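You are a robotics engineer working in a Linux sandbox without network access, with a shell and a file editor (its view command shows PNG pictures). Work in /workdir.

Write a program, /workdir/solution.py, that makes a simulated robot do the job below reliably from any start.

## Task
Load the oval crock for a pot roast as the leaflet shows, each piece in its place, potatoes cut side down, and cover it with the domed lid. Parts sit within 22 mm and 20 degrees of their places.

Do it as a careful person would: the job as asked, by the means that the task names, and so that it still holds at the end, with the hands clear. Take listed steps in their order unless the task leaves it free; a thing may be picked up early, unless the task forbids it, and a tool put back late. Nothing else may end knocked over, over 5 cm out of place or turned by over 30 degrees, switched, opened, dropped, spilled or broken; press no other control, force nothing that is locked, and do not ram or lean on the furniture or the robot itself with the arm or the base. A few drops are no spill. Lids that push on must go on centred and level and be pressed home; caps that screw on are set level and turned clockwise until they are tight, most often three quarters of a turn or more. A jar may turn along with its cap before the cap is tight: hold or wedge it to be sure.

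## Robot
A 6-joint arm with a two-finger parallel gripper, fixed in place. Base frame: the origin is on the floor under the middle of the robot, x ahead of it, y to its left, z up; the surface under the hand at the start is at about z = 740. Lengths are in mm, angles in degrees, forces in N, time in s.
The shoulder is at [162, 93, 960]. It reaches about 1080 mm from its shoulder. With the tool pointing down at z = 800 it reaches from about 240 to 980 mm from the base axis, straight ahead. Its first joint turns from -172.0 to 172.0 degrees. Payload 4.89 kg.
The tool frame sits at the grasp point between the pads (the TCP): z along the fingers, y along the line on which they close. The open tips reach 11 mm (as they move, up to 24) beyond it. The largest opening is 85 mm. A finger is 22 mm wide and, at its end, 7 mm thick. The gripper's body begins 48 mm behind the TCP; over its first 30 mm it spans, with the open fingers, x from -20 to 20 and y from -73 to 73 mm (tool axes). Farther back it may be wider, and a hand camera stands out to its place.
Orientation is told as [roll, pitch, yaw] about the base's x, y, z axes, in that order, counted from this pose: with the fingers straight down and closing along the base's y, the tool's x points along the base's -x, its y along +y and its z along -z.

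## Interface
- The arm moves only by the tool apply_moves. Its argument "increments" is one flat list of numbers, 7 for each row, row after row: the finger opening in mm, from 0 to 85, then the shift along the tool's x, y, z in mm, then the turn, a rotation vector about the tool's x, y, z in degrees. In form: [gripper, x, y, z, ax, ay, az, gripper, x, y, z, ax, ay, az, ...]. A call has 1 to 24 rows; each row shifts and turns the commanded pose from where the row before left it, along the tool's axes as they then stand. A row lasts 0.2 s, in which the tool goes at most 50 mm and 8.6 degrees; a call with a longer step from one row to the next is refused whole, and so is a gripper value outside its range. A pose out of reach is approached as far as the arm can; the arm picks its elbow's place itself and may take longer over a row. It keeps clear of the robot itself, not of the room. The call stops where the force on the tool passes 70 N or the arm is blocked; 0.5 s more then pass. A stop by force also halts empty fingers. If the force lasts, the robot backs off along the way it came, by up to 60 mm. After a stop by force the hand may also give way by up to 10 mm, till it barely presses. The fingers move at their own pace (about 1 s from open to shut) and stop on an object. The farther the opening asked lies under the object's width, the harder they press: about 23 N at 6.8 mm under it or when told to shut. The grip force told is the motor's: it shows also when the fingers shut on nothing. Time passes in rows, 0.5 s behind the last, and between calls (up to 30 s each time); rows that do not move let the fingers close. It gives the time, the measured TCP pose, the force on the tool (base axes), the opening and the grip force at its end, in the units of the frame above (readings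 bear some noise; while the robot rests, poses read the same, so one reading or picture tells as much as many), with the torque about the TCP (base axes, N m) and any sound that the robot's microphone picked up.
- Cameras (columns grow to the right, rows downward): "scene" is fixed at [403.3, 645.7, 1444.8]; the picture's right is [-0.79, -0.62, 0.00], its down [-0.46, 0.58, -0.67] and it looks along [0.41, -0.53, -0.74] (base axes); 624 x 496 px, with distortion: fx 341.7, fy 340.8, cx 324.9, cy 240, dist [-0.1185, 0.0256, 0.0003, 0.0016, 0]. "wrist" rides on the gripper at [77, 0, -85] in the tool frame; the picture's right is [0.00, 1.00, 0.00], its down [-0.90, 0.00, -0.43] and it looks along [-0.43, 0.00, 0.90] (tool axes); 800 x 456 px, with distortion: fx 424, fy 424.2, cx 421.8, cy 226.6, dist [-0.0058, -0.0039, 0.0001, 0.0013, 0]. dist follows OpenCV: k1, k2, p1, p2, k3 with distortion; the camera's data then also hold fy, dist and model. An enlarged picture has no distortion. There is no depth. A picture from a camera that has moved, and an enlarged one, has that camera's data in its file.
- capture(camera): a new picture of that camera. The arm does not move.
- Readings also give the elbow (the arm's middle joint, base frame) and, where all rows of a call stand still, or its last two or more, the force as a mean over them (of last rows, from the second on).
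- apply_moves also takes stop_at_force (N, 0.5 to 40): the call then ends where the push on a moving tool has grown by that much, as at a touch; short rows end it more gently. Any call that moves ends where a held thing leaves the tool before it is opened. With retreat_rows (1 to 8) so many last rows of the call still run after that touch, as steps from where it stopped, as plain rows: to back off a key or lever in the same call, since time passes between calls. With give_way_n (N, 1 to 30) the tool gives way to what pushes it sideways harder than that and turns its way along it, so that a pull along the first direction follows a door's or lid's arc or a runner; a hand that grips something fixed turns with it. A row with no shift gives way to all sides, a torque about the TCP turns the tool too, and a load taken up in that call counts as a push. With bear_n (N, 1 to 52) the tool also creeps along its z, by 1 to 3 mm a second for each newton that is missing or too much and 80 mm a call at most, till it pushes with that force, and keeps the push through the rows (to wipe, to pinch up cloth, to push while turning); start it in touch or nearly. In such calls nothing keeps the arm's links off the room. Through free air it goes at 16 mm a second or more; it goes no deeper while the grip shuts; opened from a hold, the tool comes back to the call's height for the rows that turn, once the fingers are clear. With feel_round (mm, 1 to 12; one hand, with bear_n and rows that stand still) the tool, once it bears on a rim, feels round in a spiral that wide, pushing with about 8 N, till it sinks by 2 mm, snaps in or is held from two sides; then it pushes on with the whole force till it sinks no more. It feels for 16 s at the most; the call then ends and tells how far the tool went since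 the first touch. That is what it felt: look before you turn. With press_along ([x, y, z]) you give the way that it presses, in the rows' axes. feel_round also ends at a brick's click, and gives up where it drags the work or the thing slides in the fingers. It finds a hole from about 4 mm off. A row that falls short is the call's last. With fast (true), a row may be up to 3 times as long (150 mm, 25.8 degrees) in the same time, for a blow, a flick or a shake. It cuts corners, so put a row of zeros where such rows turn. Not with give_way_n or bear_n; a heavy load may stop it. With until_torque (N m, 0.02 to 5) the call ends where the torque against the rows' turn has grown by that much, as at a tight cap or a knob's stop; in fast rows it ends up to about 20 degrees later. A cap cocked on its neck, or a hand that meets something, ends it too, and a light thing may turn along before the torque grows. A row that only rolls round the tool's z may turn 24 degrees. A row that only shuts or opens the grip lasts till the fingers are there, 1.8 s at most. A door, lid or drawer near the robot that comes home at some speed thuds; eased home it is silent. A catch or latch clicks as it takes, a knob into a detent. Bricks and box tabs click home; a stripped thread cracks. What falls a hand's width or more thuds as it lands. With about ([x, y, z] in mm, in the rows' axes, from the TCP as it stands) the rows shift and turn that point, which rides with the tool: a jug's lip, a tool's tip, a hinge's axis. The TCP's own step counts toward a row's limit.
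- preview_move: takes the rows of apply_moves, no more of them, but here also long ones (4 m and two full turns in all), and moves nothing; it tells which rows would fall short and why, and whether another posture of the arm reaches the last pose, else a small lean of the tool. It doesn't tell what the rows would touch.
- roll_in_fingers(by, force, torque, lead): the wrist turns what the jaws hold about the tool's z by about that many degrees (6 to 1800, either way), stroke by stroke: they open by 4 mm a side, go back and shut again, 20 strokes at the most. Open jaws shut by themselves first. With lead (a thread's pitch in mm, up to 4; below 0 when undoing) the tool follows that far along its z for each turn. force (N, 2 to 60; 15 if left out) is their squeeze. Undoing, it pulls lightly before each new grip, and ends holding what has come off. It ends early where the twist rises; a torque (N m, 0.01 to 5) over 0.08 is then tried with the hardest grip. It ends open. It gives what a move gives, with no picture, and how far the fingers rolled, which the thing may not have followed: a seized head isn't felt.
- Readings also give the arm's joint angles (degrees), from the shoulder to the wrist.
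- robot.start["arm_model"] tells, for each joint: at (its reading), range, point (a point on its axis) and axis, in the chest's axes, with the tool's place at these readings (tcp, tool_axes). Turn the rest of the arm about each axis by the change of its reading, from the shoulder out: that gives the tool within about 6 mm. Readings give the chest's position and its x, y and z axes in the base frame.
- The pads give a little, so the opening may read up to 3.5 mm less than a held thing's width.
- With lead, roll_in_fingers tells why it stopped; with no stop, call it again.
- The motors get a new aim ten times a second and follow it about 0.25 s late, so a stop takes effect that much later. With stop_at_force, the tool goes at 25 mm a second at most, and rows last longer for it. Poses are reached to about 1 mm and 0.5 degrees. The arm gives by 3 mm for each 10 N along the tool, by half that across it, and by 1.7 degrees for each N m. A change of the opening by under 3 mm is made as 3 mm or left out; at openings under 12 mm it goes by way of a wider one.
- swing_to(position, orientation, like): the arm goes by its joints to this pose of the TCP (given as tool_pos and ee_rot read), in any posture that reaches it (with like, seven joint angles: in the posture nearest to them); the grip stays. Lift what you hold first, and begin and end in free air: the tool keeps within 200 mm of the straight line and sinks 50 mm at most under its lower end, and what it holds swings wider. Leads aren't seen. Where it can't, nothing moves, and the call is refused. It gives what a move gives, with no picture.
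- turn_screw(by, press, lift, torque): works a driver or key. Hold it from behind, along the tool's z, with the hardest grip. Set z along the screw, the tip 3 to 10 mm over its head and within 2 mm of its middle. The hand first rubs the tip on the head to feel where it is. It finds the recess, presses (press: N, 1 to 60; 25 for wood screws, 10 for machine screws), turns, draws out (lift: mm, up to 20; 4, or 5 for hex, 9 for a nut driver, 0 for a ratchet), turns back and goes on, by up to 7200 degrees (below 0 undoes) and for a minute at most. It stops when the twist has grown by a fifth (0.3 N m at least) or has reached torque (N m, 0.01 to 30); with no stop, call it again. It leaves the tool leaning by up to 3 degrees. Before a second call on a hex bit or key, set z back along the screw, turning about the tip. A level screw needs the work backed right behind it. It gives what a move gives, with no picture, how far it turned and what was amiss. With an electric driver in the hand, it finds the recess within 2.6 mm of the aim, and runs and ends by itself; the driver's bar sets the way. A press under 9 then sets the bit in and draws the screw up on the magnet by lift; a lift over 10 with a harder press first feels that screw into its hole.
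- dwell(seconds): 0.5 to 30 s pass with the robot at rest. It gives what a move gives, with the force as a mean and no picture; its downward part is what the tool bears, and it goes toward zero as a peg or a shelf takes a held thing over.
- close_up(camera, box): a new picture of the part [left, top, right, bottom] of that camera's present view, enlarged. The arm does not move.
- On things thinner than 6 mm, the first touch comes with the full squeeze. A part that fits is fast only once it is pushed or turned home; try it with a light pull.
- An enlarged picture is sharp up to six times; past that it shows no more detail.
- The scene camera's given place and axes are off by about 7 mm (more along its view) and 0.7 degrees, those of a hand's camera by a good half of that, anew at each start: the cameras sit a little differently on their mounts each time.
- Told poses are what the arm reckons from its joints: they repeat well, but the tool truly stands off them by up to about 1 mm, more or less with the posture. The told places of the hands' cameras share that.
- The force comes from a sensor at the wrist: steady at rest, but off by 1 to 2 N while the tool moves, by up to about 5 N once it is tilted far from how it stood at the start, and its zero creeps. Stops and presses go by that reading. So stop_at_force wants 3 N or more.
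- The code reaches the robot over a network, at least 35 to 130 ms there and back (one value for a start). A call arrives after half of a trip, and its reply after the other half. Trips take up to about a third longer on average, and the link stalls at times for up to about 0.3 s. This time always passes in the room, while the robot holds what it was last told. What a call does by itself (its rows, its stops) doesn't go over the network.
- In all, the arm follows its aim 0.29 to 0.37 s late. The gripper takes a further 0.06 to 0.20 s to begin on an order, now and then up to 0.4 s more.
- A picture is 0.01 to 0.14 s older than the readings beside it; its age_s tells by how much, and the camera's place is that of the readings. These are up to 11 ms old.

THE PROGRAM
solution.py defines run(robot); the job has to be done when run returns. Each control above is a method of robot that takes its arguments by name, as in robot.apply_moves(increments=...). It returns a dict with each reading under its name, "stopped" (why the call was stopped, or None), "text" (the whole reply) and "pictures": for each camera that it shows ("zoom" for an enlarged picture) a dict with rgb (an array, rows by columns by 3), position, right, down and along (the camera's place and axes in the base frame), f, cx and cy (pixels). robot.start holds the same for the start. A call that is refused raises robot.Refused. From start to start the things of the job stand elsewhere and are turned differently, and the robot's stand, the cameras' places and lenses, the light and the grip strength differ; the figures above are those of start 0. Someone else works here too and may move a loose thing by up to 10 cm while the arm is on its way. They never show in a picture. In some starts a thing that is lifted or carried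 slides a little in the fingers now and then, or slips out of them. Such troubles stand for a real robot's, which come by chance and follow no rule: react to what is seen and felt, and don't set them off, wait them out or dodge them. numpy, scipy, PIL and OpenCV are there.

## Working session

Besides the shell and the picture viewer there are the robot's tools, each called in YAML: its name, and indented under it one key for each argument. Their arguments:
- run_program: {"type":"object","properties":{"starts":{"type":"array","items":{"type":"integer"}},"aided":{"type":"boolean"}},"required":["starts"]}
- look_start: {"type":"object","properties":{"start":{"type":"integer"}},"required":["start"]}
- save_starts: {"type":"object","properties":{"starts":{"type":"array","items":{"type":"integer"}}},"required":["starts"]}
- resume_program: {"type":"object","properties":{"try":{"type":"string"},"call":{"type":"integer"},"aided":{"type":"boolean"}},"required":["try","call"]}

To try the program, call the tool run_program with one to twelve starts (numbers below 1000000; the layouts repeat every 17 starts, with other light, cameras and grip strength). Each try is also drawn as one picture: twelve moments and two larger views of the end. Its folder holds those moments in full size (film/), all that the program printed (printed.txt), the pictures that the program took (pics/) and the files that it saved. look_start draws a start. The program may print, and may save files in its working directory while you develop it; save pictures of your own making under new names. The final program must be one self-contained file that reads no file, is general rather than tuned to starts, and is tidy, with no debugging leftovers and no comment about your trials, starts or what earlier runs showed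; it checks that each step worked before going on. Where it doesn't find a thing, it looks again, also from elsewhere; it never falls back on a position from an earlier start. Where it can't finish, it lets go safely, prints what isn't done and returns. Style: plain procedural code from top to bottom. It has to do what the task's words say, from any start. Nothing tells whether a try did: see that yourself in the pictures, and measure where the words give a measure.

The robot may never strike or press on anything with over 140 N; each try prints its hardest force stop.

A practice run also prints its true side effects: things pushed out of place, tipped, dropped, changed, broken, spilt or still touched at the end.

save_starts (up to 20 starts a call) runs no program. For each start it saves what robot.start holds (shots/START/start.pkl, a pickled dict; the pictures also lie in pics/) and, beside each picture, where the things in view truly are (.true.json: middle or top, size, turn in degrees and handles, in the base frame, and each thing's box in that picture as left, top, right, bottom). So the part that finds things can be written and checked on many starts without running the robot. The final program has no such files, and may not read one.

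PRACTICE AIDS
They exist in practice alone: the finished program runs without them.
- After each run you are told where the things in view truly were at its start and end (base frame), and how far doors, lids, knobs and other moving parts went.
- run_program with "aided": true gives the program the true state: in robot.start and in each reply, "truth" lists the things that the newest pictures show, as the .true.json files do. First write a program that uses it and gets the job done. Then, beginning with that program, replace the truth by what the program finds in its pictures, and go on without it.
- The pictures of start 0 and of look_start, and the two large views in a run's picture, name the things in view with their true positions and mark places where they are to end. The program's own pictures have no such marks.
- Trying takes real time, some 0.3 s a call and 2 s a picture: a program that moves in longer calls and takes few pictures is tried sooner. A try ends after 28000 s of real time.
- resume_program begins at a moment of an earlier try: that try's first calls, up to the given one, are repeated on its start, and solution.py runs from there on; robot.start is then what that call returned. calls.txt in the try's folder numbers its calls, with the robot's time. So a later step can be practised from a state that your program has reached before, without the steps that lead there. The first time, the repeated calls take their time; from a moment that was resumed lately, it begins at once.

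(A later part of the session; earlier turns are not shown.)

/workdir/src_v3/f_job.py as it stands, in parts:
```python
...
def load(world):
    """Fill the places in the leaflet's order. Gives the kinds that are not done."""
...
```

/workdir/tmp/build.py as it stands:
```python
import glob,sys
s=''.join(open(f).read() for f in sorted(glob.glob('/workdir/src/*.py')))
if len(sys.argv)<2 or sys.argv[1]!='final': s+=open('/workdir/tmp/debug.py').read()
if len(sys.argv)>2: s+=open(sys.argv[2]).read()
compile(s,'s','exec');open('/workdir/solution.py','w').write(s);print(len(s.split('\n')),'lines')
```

View /workdir/tmp/a.png

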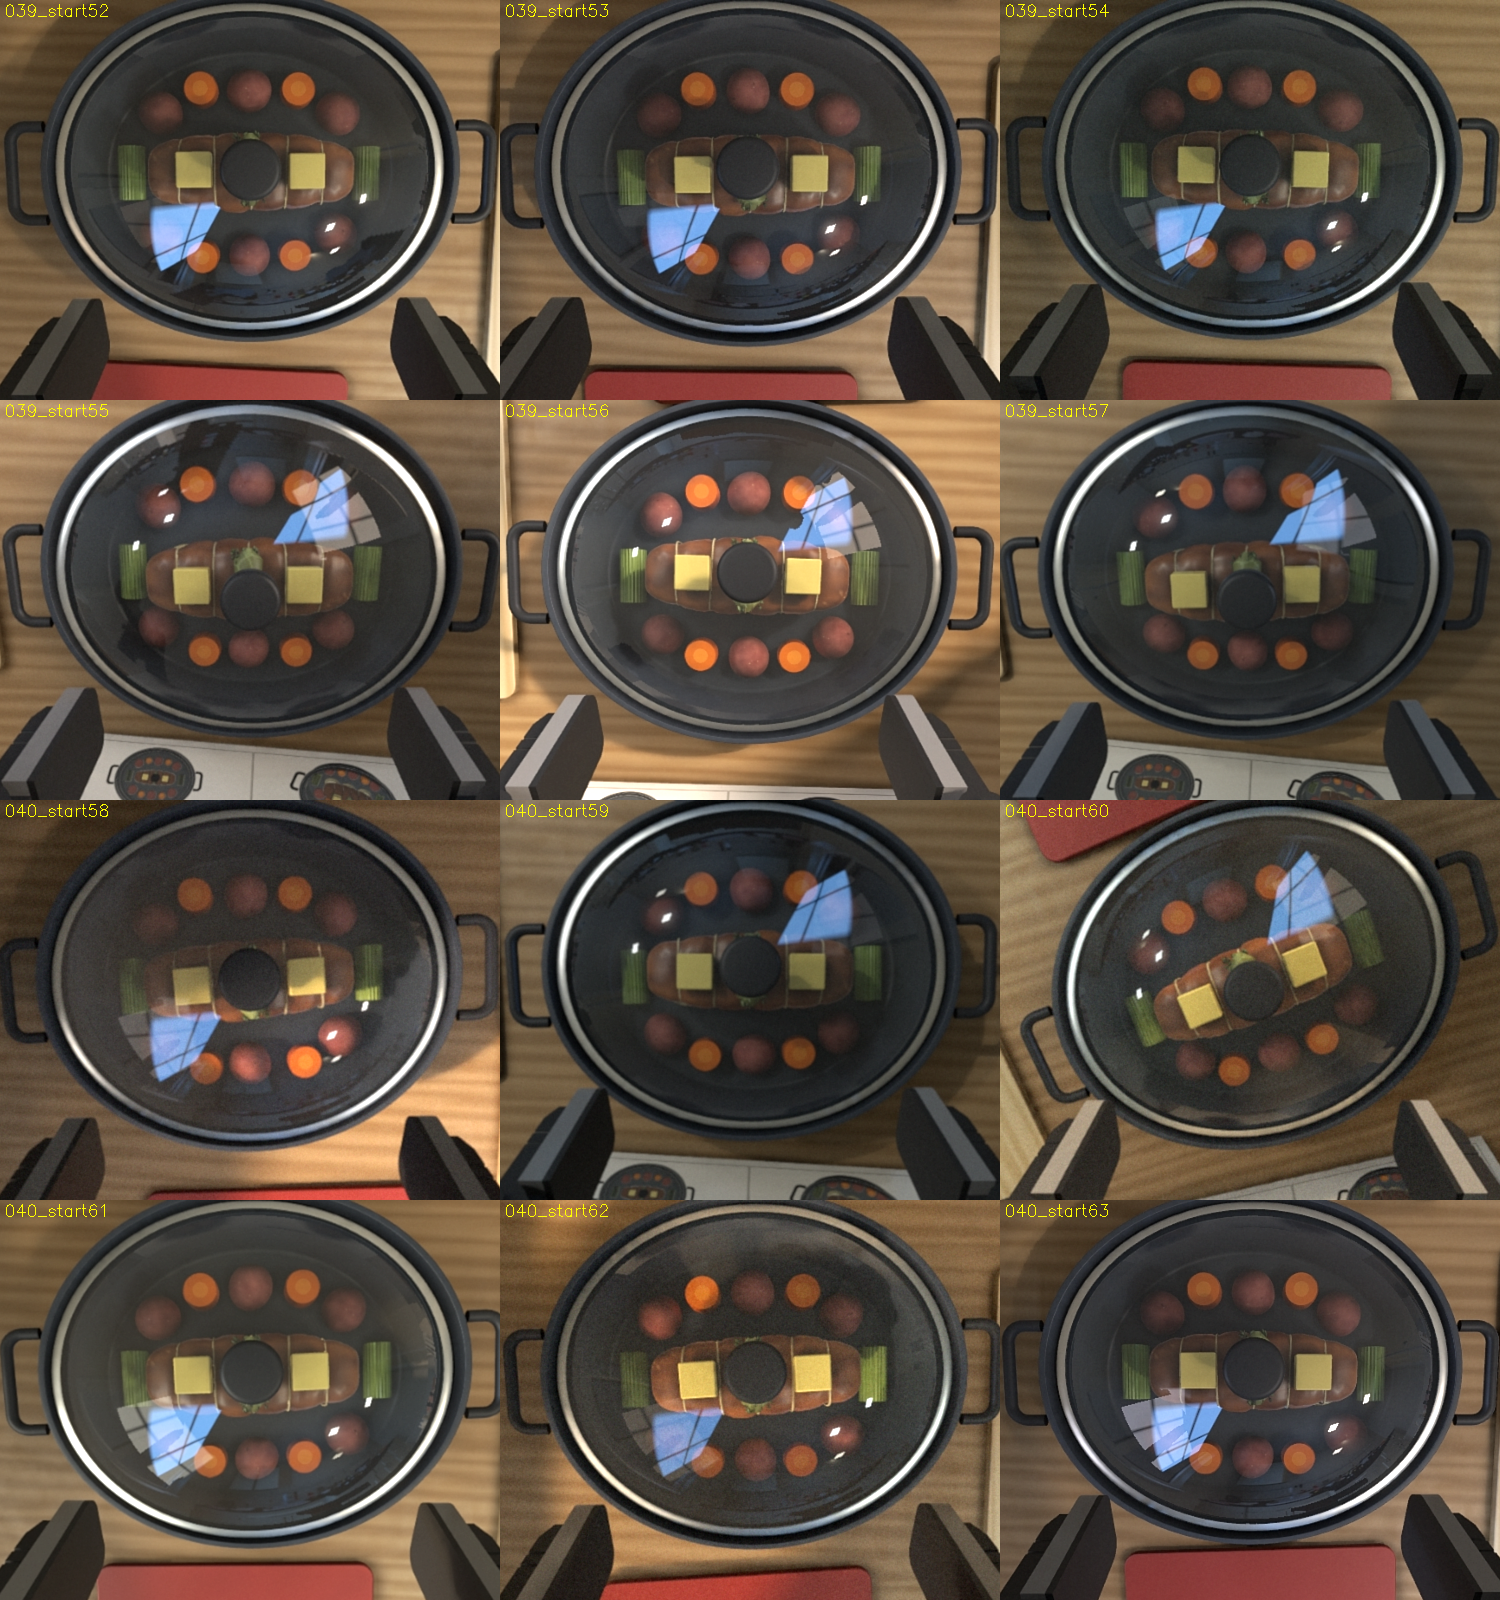

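```bash
cd /workdir && ls runs/039_start56/pics | head -5; cat runs/039_start56/pics/$(ls runs/039_start56/pics | grep wrist.json | head -1); awk '{ $1="";$2="";$3=""; print}' runs/039*/calls.txt runs/040*/calls.txt | sort | uniq -c; python3 - <<'EOF'
import glob,json,numpy as np
for d in sorted(glob.glob('/workdir/runs/039*')+glob.glob('/workdir/runs/040*')):
    js=sorted(glob.glob(d+'/pics/*_wrist.json'),key=lambda p:int(p.split('/')[-1].split('_')[0]))
    z=[json.load(open(j))['position'][2] for j in js]
    print(d[-11:],''.join('a' if v<1030 else '.' for v in z), sum(v<1030 for v in z))
EOF
```

```text
000_scene.json
000_scene.png
000_wrist.json
000_wrist.png
002_wrist.json
{"position": [266.5, -316.0, 1182.0], "right": [-0.0023, 1.0, -0.0002], "down": [0.9026, 0.0022, 0.4304], "along": [0.4304, 0.0009, -0.9026], "f": 424.0, "cx": 421.8, "cy": 226.6, "fy": 424.2, "dist": [-0.0058, -0.0039, 0.0001, 0.0013, 0], "model": "radial", "age_s": 0.041}   3383    apply_moves
    689    capture
039_start52 ..............a.a.a.a.a.a.a.a.a.a.a.a.a.a.a.a.a.a.a.a. 20
039_start53 ..............a.a.a.a.a.a.a.a.a.a.a.a.a.a.a.a.a.a.a.a. 20
039_start54 ..............a.a.a.a.a.a.a.a.a.a.a.a.a.a...a.a.a.a.a.a. 20
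039_start55 ..............a.a.a.a.a.a.a.a.a.a.a.a.a.a.a.a.a.a.a.a. 20
039_start56 ..............a.a.a.a......a.a...a.a.a.a.a.a...a.a.a.a.a.a.a...a.a.a.a.a. 24
039_start57 ..............a.a.a.a.a.a.a.a.a.a.a.a.a.a.a.a.a.a.a.a. 20
040_start58 ..............a.a.a.a.a.a.a.a.a.a.a.a.a.a.a...a.a.a.a.a.a. 21
040_start59 ..............a.a.a.a.a.a.a.a...a.a.a.a.a.a.a...a.a.a.a.a.a. 21
040_start60 ..............a.a.a.a.a.a.a.a.a.a.a.a.a.a...a.a.a.a.a.a.a. 21
040_start61 ..............a.a.a.a.a.a.a.a.a.a.a.a.a.a.a.a.a.a.a.a. 20
040_start62 ..............a.a.a.a.a.a.a.a.a.a.a.a.a...a.a...a.a...a.a.a.a.a. 22
040_start63 ..............a.a...a.a.a...a.a.a.a.a.a.a.a.a.a.a.a.a.a.a.a.a. 22
```

```bash
cd /workdir && cat > tmp/sheet.py <<'EOF'
import sys,glob,cv2,numpy as np
out=sys.argv[1];ims=[]
for a in sys.argv[2:]:
    r,rng=a.split(':');lo,hi=map(int,rng.split('-'))
    ps=sorted(glob.glob(f'/workdir/runs/{r}/pics/*_wrist.png'),key=lambda p:int(p.split('/')[-1].split('_')[0]))
    for i in range(lo,hi+1):
        im=np.clip(cv2.imread(ps[i])*1.35,0,255).astype(np.uint8)[0:420,160:680]
        im=cv2.resize(im,None,fx=.55,fy=.55,interpolation=cv2.INTER_AREA)
        cv2.putText(im,f'{r[-2:]}:{i} c{ps[i].split("/")[-1][:3]}',(4,16),0,.55,(0,255,255),1);ims.append(im)
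while len(ims)%6: ims.append(0*ims[0])
cv2.imwrite(out,np.vstack([np.hstack(ims[i:i+6]) for i in range(0,len(ims),6)]))
EOF
python3 tmp/sheet.py tmp/a.png 039_start56:19-34 039_start56:41-48 039_start56:56-67; python3 tmp/sheet.py tmp/b.png 040_start63:14-31 040_start62:40-57
```

```text
(no output)
```

View /workdir/tmp/a.png

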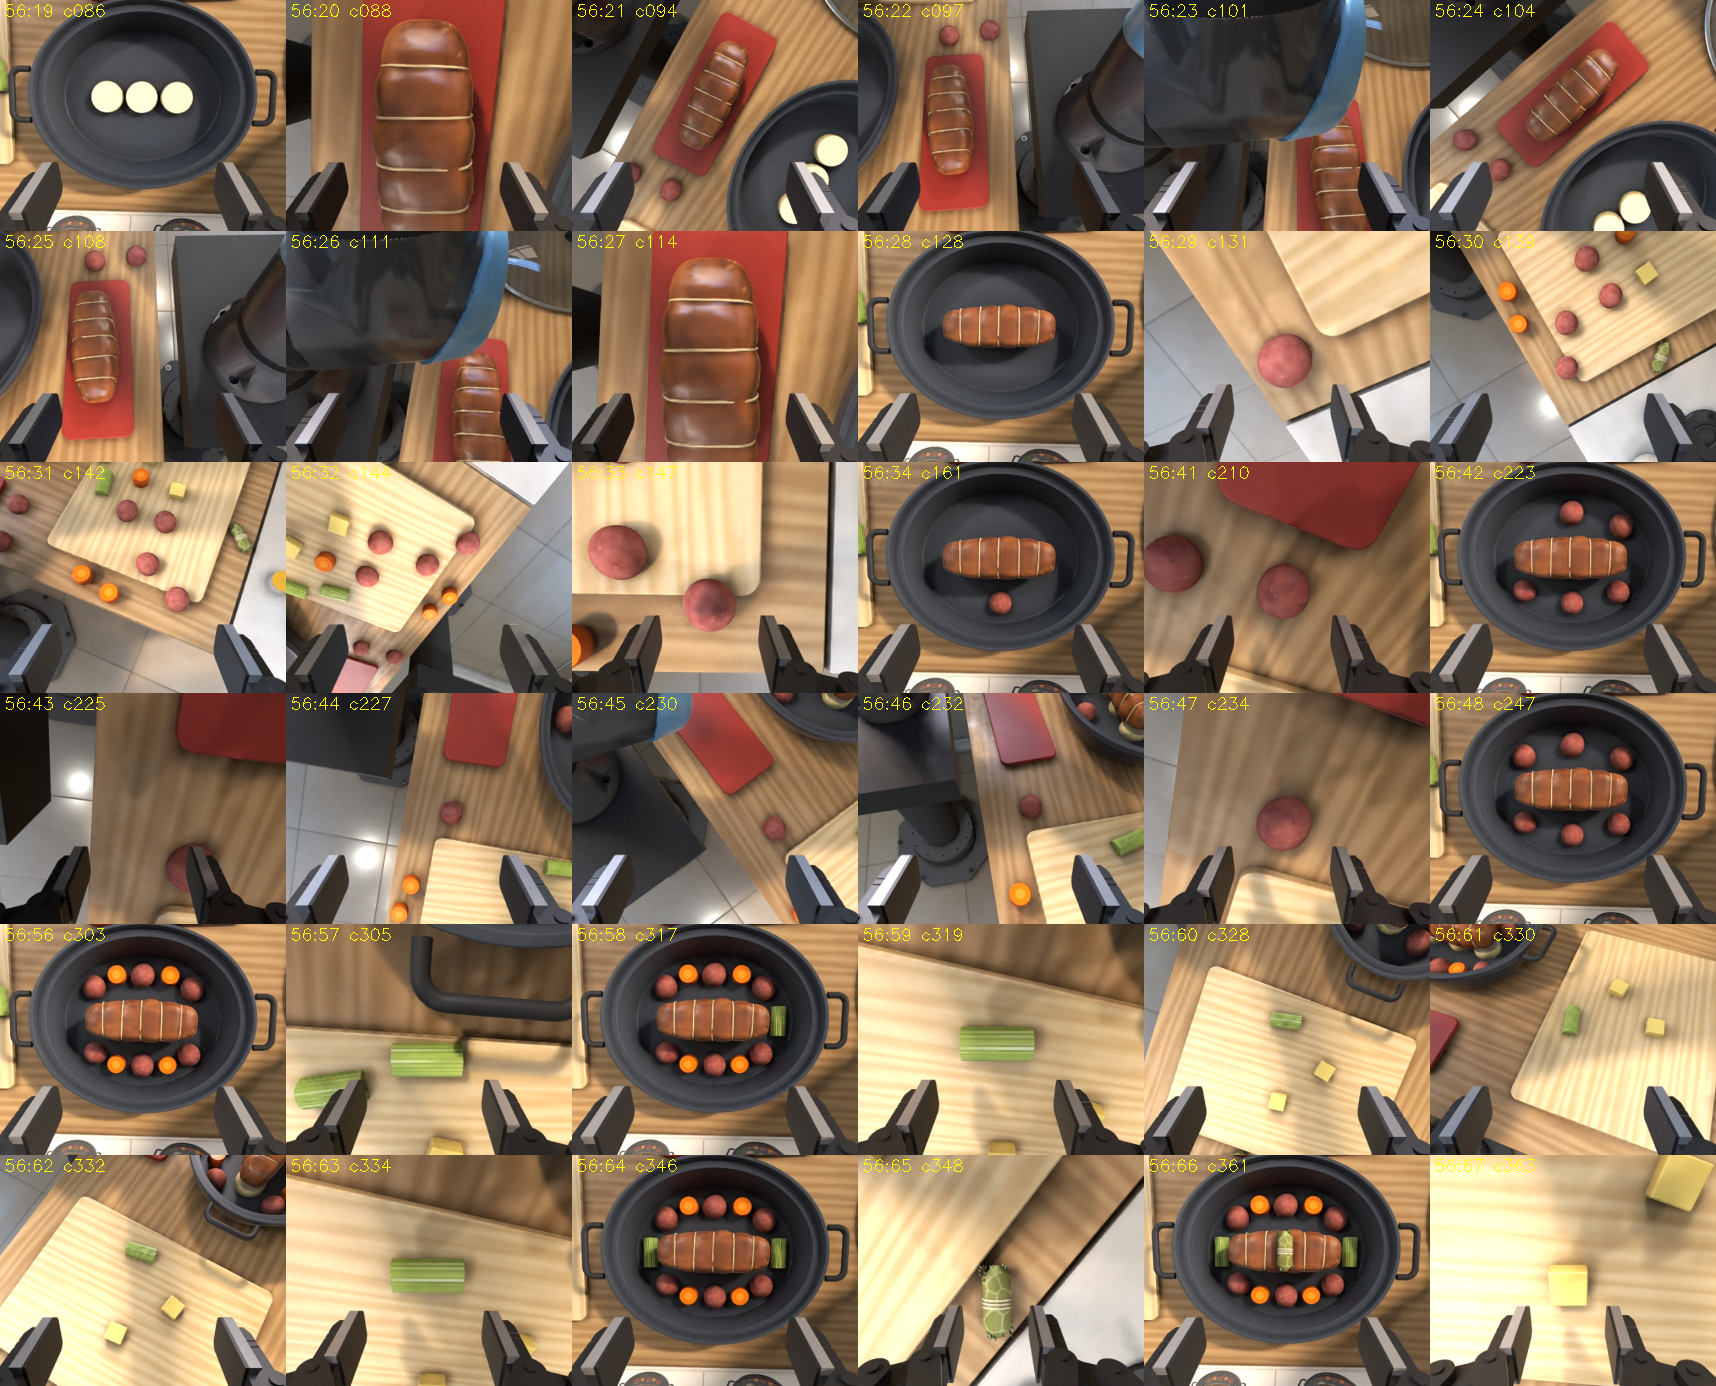

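View /workdir/tmp/b.png

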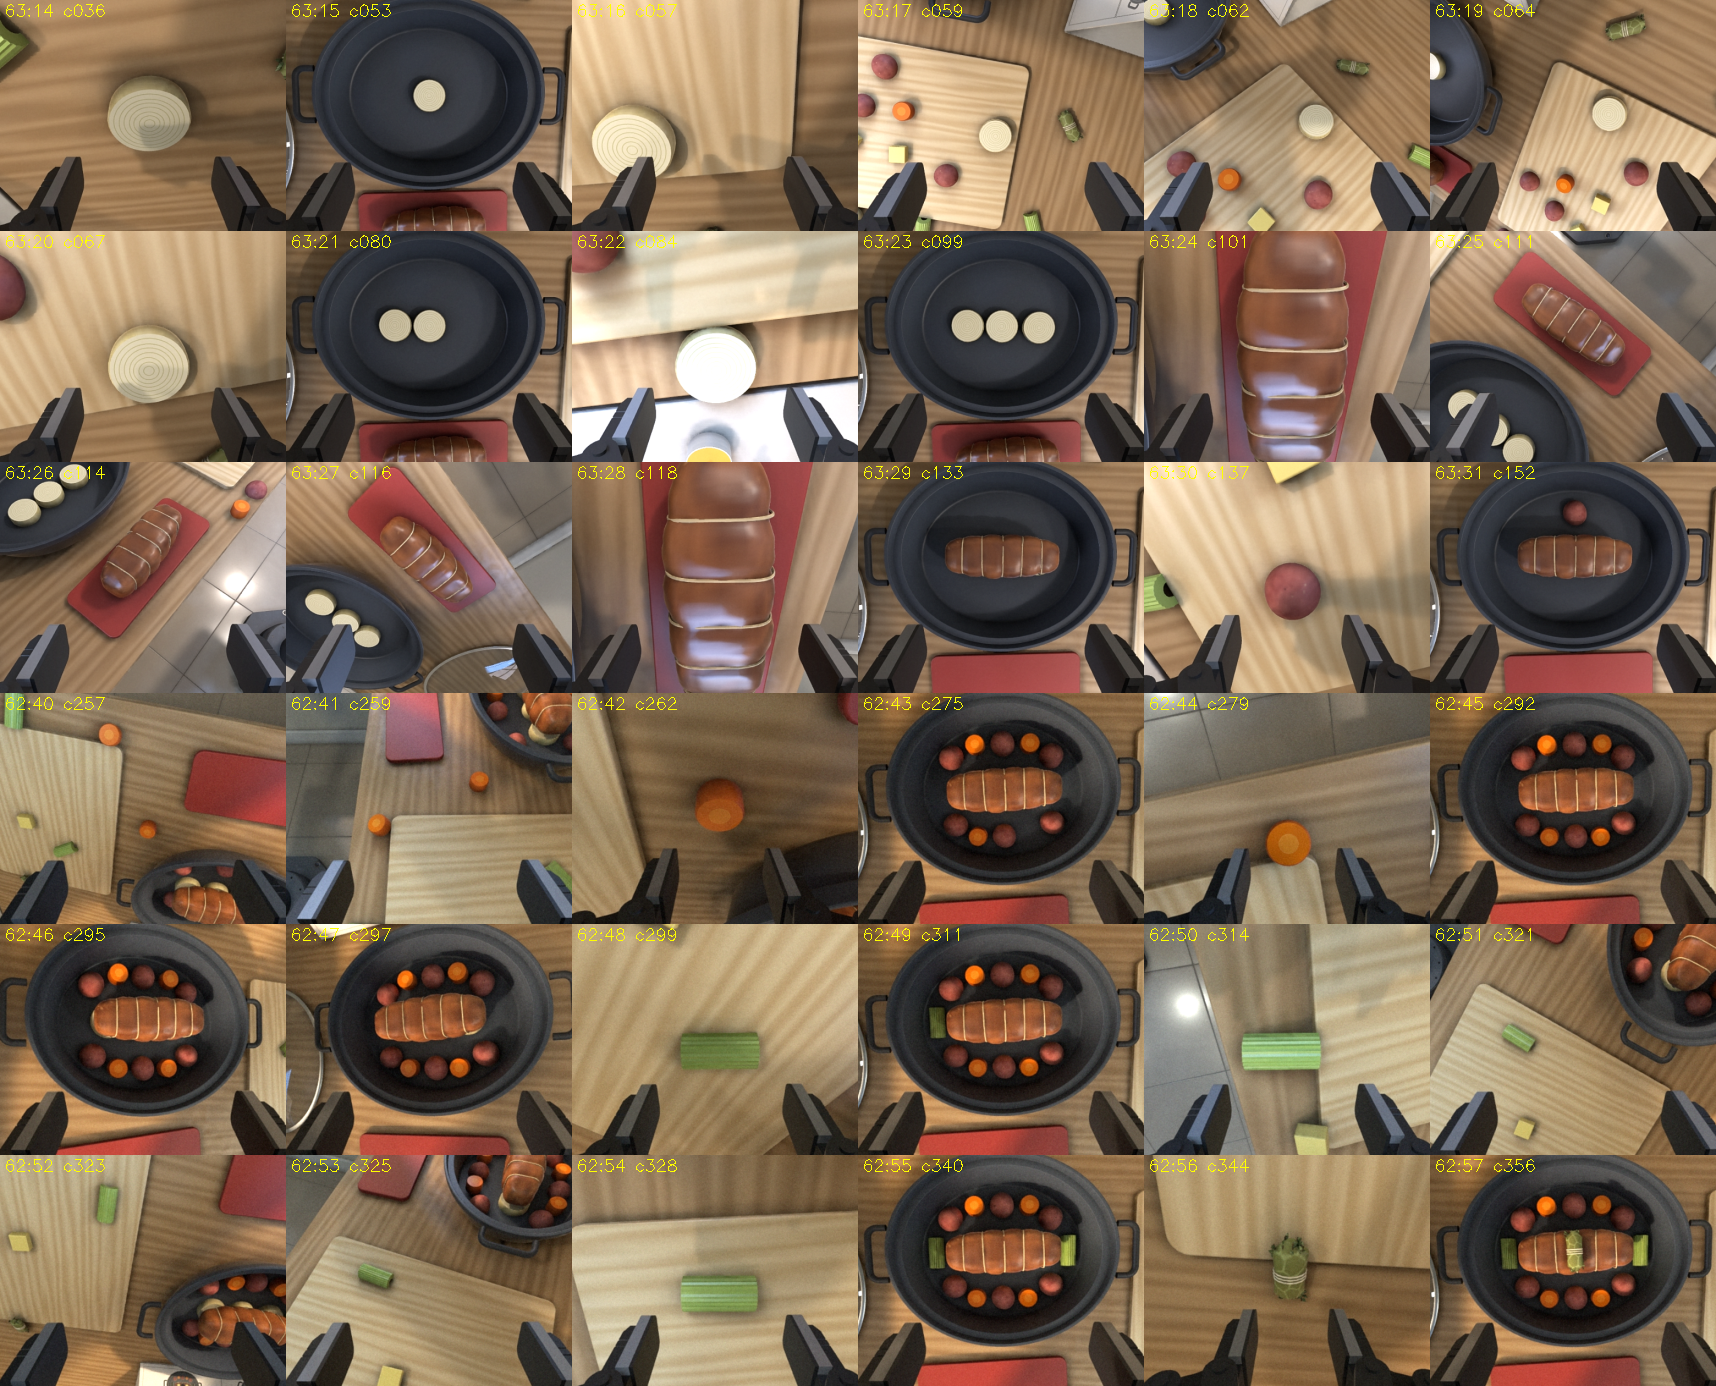

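```bash
cd /workdir && python3 tmp/build.py
```

```text
1637 lines
```

run_program:
  starts: [56,58,59,60,62,63]
  aided: true

```text
start 56: the program ran to its end; ended at 782 s after 352 calls; force stops 0; side effects: none; picture: runs/041_start56/film.png
truly, at the start (base frame, mm): oval crock middle [524.0, -63.0, 776.0], turned -91.0 degrees; tied roast middle [298.0, -23.0, 779.0], turned -85.0 degrees; domed lid middle [461.0, 336.0, 783.0], turned -92.0 degrees; onion slice middle [609.0, -358.0, 758.0], turned -100.0 degrees; onion slice middle [763.0, -457.0, 748.0], turned 11.0 degrees; onion slice middle [595.0, -486.0, 758.0], turned 160.0 degrees; potato half middle [228.0, -604.0, 751.0], turned 106.0 degrees; potato half middle [314.0, -212.0, 751.0], turned -173.0 degrees; potato half middle [381.0, -492.0, 761.0], turned 138.0 degrees; potato half middle [292.0, -494.0, 761.0], turned 153.0 degrees; potato half middle [233.0, -222.0, 751.0], turned 147.0 degrees; potato half middle [376.0, -418.0, 761.0], turned -89.0 degrees; carrot slice middle [219.0, -454.0, 750.0], turned 7.0 degrees; carrot slice middle [693.0, -550.0, 750.0], turned 27.0 degrees; carrot slice middle [231.0, -397.0, 750.0], turned 14.0 degrees; carrot slice middle [450.0, -414.0, 760.0], turned -91.0 degrees
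truly, at the end (base frame, mm): oval crock middle [524.0, -63.0, 776.0], turned -91.0 degrees; tied roast middle [524.0, -64.0, 791.0], turned -92.0 degrees; domed lid middle [525.0, -64.0, 843.0], turned 179.0 degrees; onion slice middle [525.0, -126.0, 754.0], turned 21.0 degrees; potato half middle [604.0, -63.0, 757.0], turned -148.0 degrees; potato half middle [582.0, 22.0, 757.0], turned -69.0 degrees; potato half middle [583.0, -149.0, 757.0], turned 171.0 degrees; potato half middle [465.0, 24.0, 757.0], turned 172.0 degrees; potato half middle [464.0, -149.0, 757.0], turned -95.0 degrees; potato half middle [443.0, -64.0, 757.0], turned -40.0 degrees; carrot slice middle [446.0, -16.0, 756.0], turned 54.0 degrees; carrot slice middle [603.0, -112.0, 756.0], turned 97.0 degrees; carrot slice middle [443.0, -107.0, 756.0], turned 136.0 degrees; carrot slice middle [602.0, -19.0, 756.0], turned -48.0 degrees; celery piece middle [525.0, 53.0, 754.0], turned -91.0 degrees; celery piece middle [524.0, -179.0, 754.0], turned -91.0 degrees
The crock is loaded and covered.
t=782 cpu=105 calls=352 {'MOVE': 24, 'pick False': 3, 'PUT FAILED': 1, 'TRAVEL FAILED': 8, 'left the tool': 1}

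start 58: the program ran to its end; ended at 888 s after 360 calls; force stops 0; side effects: none; picture: runs/041_start58/film.png
truly, at the start (base frame, mm): oval crock middle [888.0, 305.0, 776.0], turned -87.0 degrees; tied roast middle [619.0, 273.0, 779.0], turned -86.0 degrees; domed lid middle [813.0, 706.0, 783.0], turned -89.0 degrees; onion slice middle [959.0, -8.0, 758.0], turned -100.0 degrees; onion slice middle [947.0, -119.0, 758.0], turned -166.0 degrees; onion slice middle [1084.0, -215.0, 748.0], turned -41.0 degrees; potato half middle [574.0, 79.0, 751.0], turned -41.0 degrees; potato half middle [571.0, -207.0, 751.0], turned 89.0 degrees; potato half middle [598.0, -55.0, 758.0], turned 122.0 degrees; potato half middle [574.0, -274.0, 751.0], turned 94.0 degrees; potato half middle [691.0, -2.0, 761.0], turned -21.0 degrees; potato half middle [726.0, -68.0, 761.0], turned -89.0 degrees; carrot slice middle [980.0, -210.0, 760.0], turned -63.0 degrees; carrot slice middle [881.0, -285.0, 750.0], turned 119.0 degrees; carrot slice middle [664.0, 90.0, 750.0], turned 134.0 degrees; carrot slice middle [800.0, -64.0, 760.0], turned -91.0 degrees
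truly, at the end (base frame, mm): oval crock middle [888.0, 305.0, 776.0], turned -87.0 degrees; tied roast middle [889.0, 305.0, 791.0], turned -88.0 degrees; domed lid middle [888.0, 307.0, 843.0], turned -178.0 degrees; onion slice middle [891.0, 244.0, 754.0], turned -84.0 degrees; onion slice middle [889.0, 305.0, 754.0], turned -91.0 degrees; onion slice middle [888.0, 367.0, 754.0], turned 19.0 degrees; potato half middle [942.0, 393.0, 757.0], turned 9.0 degrees; potato half middle [950.0, 223.0, 757.0], turned 97.0 degrees; potato half middle [970.0, 310.0, 757.0], turned -118.0 degrees; potato half middle [824.0, 392.0, 757.0], turned 103.0 degrees; potato half middle [833.0, 215.0, 757.0], turned 34.0 degrees; potato half middle [807.0, 301.0, 757.0], turned -64.0 degrees; carrot slice middle [812.0, 255.0, 756.0], turned 49.0 degrees; carrot slice middle [806.0, 348.0, 756.0], turned 11.0 degrees; carrot slice middle [963.0, 355.0, 756.0], turned 127.0 degrees; carrot slice middle [969.0, 264.0, 756.0], turned -58.0 degrees
The crock is loaded and covered.
t=888 cpu=88 calls=360 {'MOVE': 22, 'staging': 1, 'pick False': 1}

start 59: the program ran to its end; ended at 353 s after 167 calls; force stops 0; side effects: none; picture: runs/041_start59/film.png
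truly, at the start (base frame, mm): oval crock middle [591.0, 5.0, 776.0], turned -89.0 degrees; tied roast middle [335.0, -8.0, 779.0], turned -87.0 degrees; domed lid middle [511.0, 391.0, 783.0], turned -91.0 degrees; onion slice middle [659.0, -308.0, 758.0], turned -100.0 degrees; onion slice middle [859.0, -384.0, 748.0], turned 100.0 degrees; onion slice middle [666.0, -545.0, 758.0], turned 94.0 degrees; potato half middle [493.0, -303.0, 761.0], turned -89.0 degrees; potato half middle [298.0, -432.0, 758.0], turned -41.0 degrees; potato half middle [390.0, -213.0, 751.0], turned -10.0 degrees; potato half middle [584.0, -304.0, 761.0], turned 155.0 degrees; potato half middle [292.0, -181.0, 751.0], turned -68.0 degrees; potato half middle [426.0, -368.0, 761.0], turned -89.0 degrees; carrot slice middle [282.0, -360.0, 750.0], turned 83.0 degrees; carrot slice middle [314.0, -580.0, 750.0], turned 27.0 degrees; carrot slice middle [739.0, -312.0, 750.0], turned -153.0 degrees; carrot slice middle [500.0, -364.0, 760.0], turned -91.0 degrees
truly, at the end (base frame, mm): oval crock middle [591.0, 5.0, 776.0], turned -89.0 degrees; tied roast middle [337.0, -9.0, 779.0], turned -86.0 degrees; domed lid middle [511.0, 391.0, 783.0], turned -91.0 degrees; onion slice middle [591.0, 66.0, 754.0], turned -111.0 degrees; onion slice middle [592.0, 6.0, 754.0], turned 120.0 degrees; onion slice middle [593.0, -56.0, 754.0], turned 96.0 degrees; potato half middle [493.0, -303.0, 761.0], turned -89.0 degrees; potato half middle [298.0, -432.0, 758.0], turned -41.0 degrees; potato half middle [390.0, -213.0, 751.0], turned -10.0 degrees; potato half middle [584.0, -304.0, 761.0], turned 155.0 degrees; potato half middle [292.0, -181.0, 751.0], turned -68.0 degrees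; potato half middle [426.0, -368.0, 761.0], turned -89.0 degrees; carrot slice middle [282.0, -360.0, 750.0], turned 83.0 degrees; carrot slice middle [314.0, -580.0, 750.0], turned 27.0 degrees; carrot slice middle [739.0, -312.0, 750.0], turned -153.0 degrees; carrot slice middle [500.0, -364.0, 760.0], turned -91.0 degrees
Not done: roast, potato, carrot, celery, herbs, butter, lid
t=353 cpu=59 calls=167 {'MOVE': 15, 'pick False': 11, 'PUT FAILED': 1, 'TRAVEL FAILED': 23, 'left the tool': 2}

start 60: the program ran to its end; ended at 695 s after 305 calls; force stops 0; side effects: none; picture: runs/041_start60/film.png
truly, at the start (base frame, mm): oval crock middle [713.0, 367.0, 776.0], turned -90.0 degrees; tied roast middle [486.0, 356.0, 779.0], turned -85.0 degrees; domed lid middle [636.0, 763.0, 783.0], turned -93.0 degrees; onion slice middle [809.0, 42.0, 758.0], turned -100.0 degrees; onion slice middle [838.0, -73.0, 758.0], turned -175.0 degrees; onion slice middle [809.0, -195.0, 758.0], turned -41.0 degrees; potato half middle [563.0, -172.0, 761.0], turned 117.0 degrees; potato half middle [641.0, -200.0, 761.0], turned -69.0 degrees; potato half middle [499.0, -90.0, 761.0], turned -93.0 degrees; potato half middle [430.0, -179.0, 751.0], turned 71.0 degrees; potato half middle [531.0, 50.0, 761.0], turned -2.0 degrees; potato half middle [576.0, -18.0, 761.0], turned -89.0 degrees; carrot slice middle [419.0, -100.0, 750.0], turned -137.0 degrees; carrot slice middle [471.0, -252.0, 750.0], turned 130.0 degrees; carrot slice middle [518.0, 140.0, 750.0], turned 121.0 degrees; carrot slice middle [650.0, -14.0, 760.0], turned -91.0 degrees
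truly, at the end (base frame, mm): oval crock middle [713.0, 367.0, 776.0], turned -90.0 degrees; tied roast middle [714.0, 368.0, 791.0], turned -91.0 degrees; domed lid middle [712.0, 367.0, 843.0], turned 179.0 degrees; onion slice middle [714.0, 306.0, 754.0], turned 3.0 degrees; potato half middle [633.0, 365.0, 757.0], turned 163.0 degrees; potato half middle [792.0, 368.0, 757.0], turned -22.0 degrees; potato half middle [773.0, 280.0, 757.0], turned -107.0 degrees; potato half middle [653.0, 454.0, 757.0], turned 50.0 degrees; potato half middle [653.0, 280.0, 757.0], turned 45.0 degrees; potato half middle [770.0, 453.0, 757.0], turned -29.0 degrees; carrot slice middle [633.0, 322.0, 756.0], turned -117.0 degrees; carrot slice middle [632.0, 413.0, 756.0], turned 154.0 degrees; carrot slice middle [791.0, 411.0, 756.0], turned 105.0 degrees; carrot slice middle [790.0, 321.0, 756.0], turned -58.0 degrees; celery piece middle [713.0, 251.0, 754.0], turned -90.0 degrees; celery piece middle [712.0, 483.0, 754.0], turned 91.0 degrees
The crock is loaded and covered.
t=695 cpu=78 calls=305 {'MOVE': 20}

start 62: the program ran to its end; ended at 808 s after 339 calls; force stops 0; side effects: none; picture: runs/041_start62/film.png
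truly, at the start (base frame, mm): oval crock middle [843.0, 332.0, 776.0], turned -89.0 degrees; tied roast middle [588.0, 350.0, 779.0], turned -84.0 degrees; domed lid middle [781.0, 719.0, 783.0], turned -86.0 degrees; onion slice middle [909.0, 42.0, 758.0], turned -100.0 degrees; onion slice middle [946.0, -34.0, 758.0], turned -172.0 degrees; onion slice middle [961.0, -241.0, 748.0], turned 85.0 degrees; potato half middle [831.0, -164.0, 761.0], turned -107.0 degrees; potato half middle [603.0, 203.0, 759.0], turned -137.0 degrees; potato half middle [689.0, -220.0, 757.0], turned 21.0 degrees; potato half middle [651.0, -137.0, 761.0], turned -166.0 degrees; potato half middle [564.0, -14.0, 761.0], turned -9.0 degrees; potato half middle [676.0, -18.0, 761.0], turned -89.0 degrees; carrot slice middle [806.0, -99.0, 760.0], turned -154.0 degrees; carrot slice middle [543.0, 77.0, 755.0], turned -179.0 degrees; carrot slice middle [624.0, 141.0, 750.0], turned 52.0 degrees; carrot slice middle [750.0, -14.0, 760.0], turned -91.0 degrees
truly, at the end (base frame, mm): oval crock middle [843.0, 332.0, 776.0], turned -89.0 degrees; tied roast middle [844.0, 331.0, 791.0], turned -90.0 degrees; domed lid middle [843.0, 333.0, 843.0], turned -179.0 degrees; onion slice middle [845.0, 333.0, 754.0], turned -38.0 degrees; onion slice middle [844.0, 394.0, 754.0], turned -145.0 degrees; onion slice middle [846.0, 270.0, 754.0], turned 110.0 degrees; potato half middle [763.0, 331.0, 757.0], turned -67.0 degrees; potato half middle [924.0, 334.0, 757.0], turned -76.0 degrees; potato half middle [786.0, 245.0, 757.0], turned 126.0 degrees; potato half middle [783.0, 418.0, 757.0], turned -178.0 degrees; potato half middle [901.0, 418.0, 757.0], turned 41.0 degrees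; potato half middle [903.0, 247.0, 757.0], turned -112.0 degrees; carrot slice middle [923.0, 288.0, 756.0], turned -116.0 degrees; carrot slice middle [924.0, 378.0, 756.0], turned -9.0 degrees; carrot slice middle [766.0, 286.0, 756.0], turned 38.0 degrees; carrot slice middle [764.0, 377.0, 756.0], turned -60.0 degrees
The crock is loaded and covered.
t=808 cpu=77 calls=339 {'MOVE': 20}

start 63: the program ran to its end; ended at 837 s after 350 calls; force stops 0; side effects: none; picture: runs/041_start63/film.png
truly, at the start (base frame, mm): oval crock middle [776.0, 346.0, 776.0], turned -90.0 degrees; tied roast middle [544.0, 336.0, 779.0], turned -86.0 degrees; domed lid middle [686.0, 731.0, 783.0], turned -93.0 degrees; onion slice middle [859.0, 42.0, 758.0], turned -100.0 degrees; onion slice middle [1021.0, -99.0, 748.0], turned -70.0 degrees; onion slice middle [617.0, -231.0, 748.0], turned -176.0 degrees; potato half middle [554.0, -140.0, 761.0], turned -96.0 degrees; potato half middle [478.0, -116.0, 751.0], turned 159.0 degrees; potato half middle [470.0, 63.0, 751.0], turned 111.0 degrees; potato half middle [656.0, 54.0, 761.0], turned -135.0 degrees; potato half middle [787.0, -115.0, 761.0], turned -91.0 degrees; potato half middle [626.0, -18.0, 761.0], turned -89.0 degrees; carrot slice middle [481.0, -182.0, 750.0], turned -176.0 degrees; carrot slice middle [879.0, -237.0, 750.0], turned -78.0 degrees; carrot slice middle [469.0, 134.0, 750.0], turned 4.0 degrees; carrot slice middle [700.0, -14.0, 760.0], turned -91.0 degrees
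truly, at the end (base frame, mm): oval crock middle [776.0, 346.0, 776.0], turned -90.0 degrees; tied roast middle [778.0, 344.0, 791.0], turned -90.0 degrees; domed lid middle [778.0, 345.0, 843.0], turned 180.0 degrees; onion slice middle [776.0, 279.0, 754.0], turned -30.0 degrees; potato half middle [717.0, 256.0, 757.0], turned -27.0 degrees; potato half middle [835.0, 260.0, 757.0], turned 144.0 degrees; potato half middle [717.0, 432.0, 757.0], turned 83.0 degrees; potato half middle [696.0, 340.0, 757.0], turned -115.0 degrees; potato half middle [856.0, 344.0, 757.0], turned -58.0 degrees; potato half middle [835.0, 430.0, 757.0], turned -33.0 degrees; carrot slice middle [697.0, 298.0, 756.0], turned -167.0 degrees; carrot slice middle [696.0, 393.0, 756.0], turned -30.0 degrees; carrot slice middle [854.0, 298.0, 756.0], turned 25.0 degrees; carrot slice middle [854.0, 388.0, 756.0], turned -97.0 degrees; celery piece middle [775.0, 227.0, 754.0], turned 89.0 degrees; celery piece middle [779.0, 460.0, 754.0], turned 90.0 degrees
The crock is loaded and covered.
t=837 cpu=84 calls=350 {'MOVE': 22, 'pick False': 1, 'PUT FAILED': 1, 'TRAVEL FAILED': 1, 'left the tool': 1}
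```

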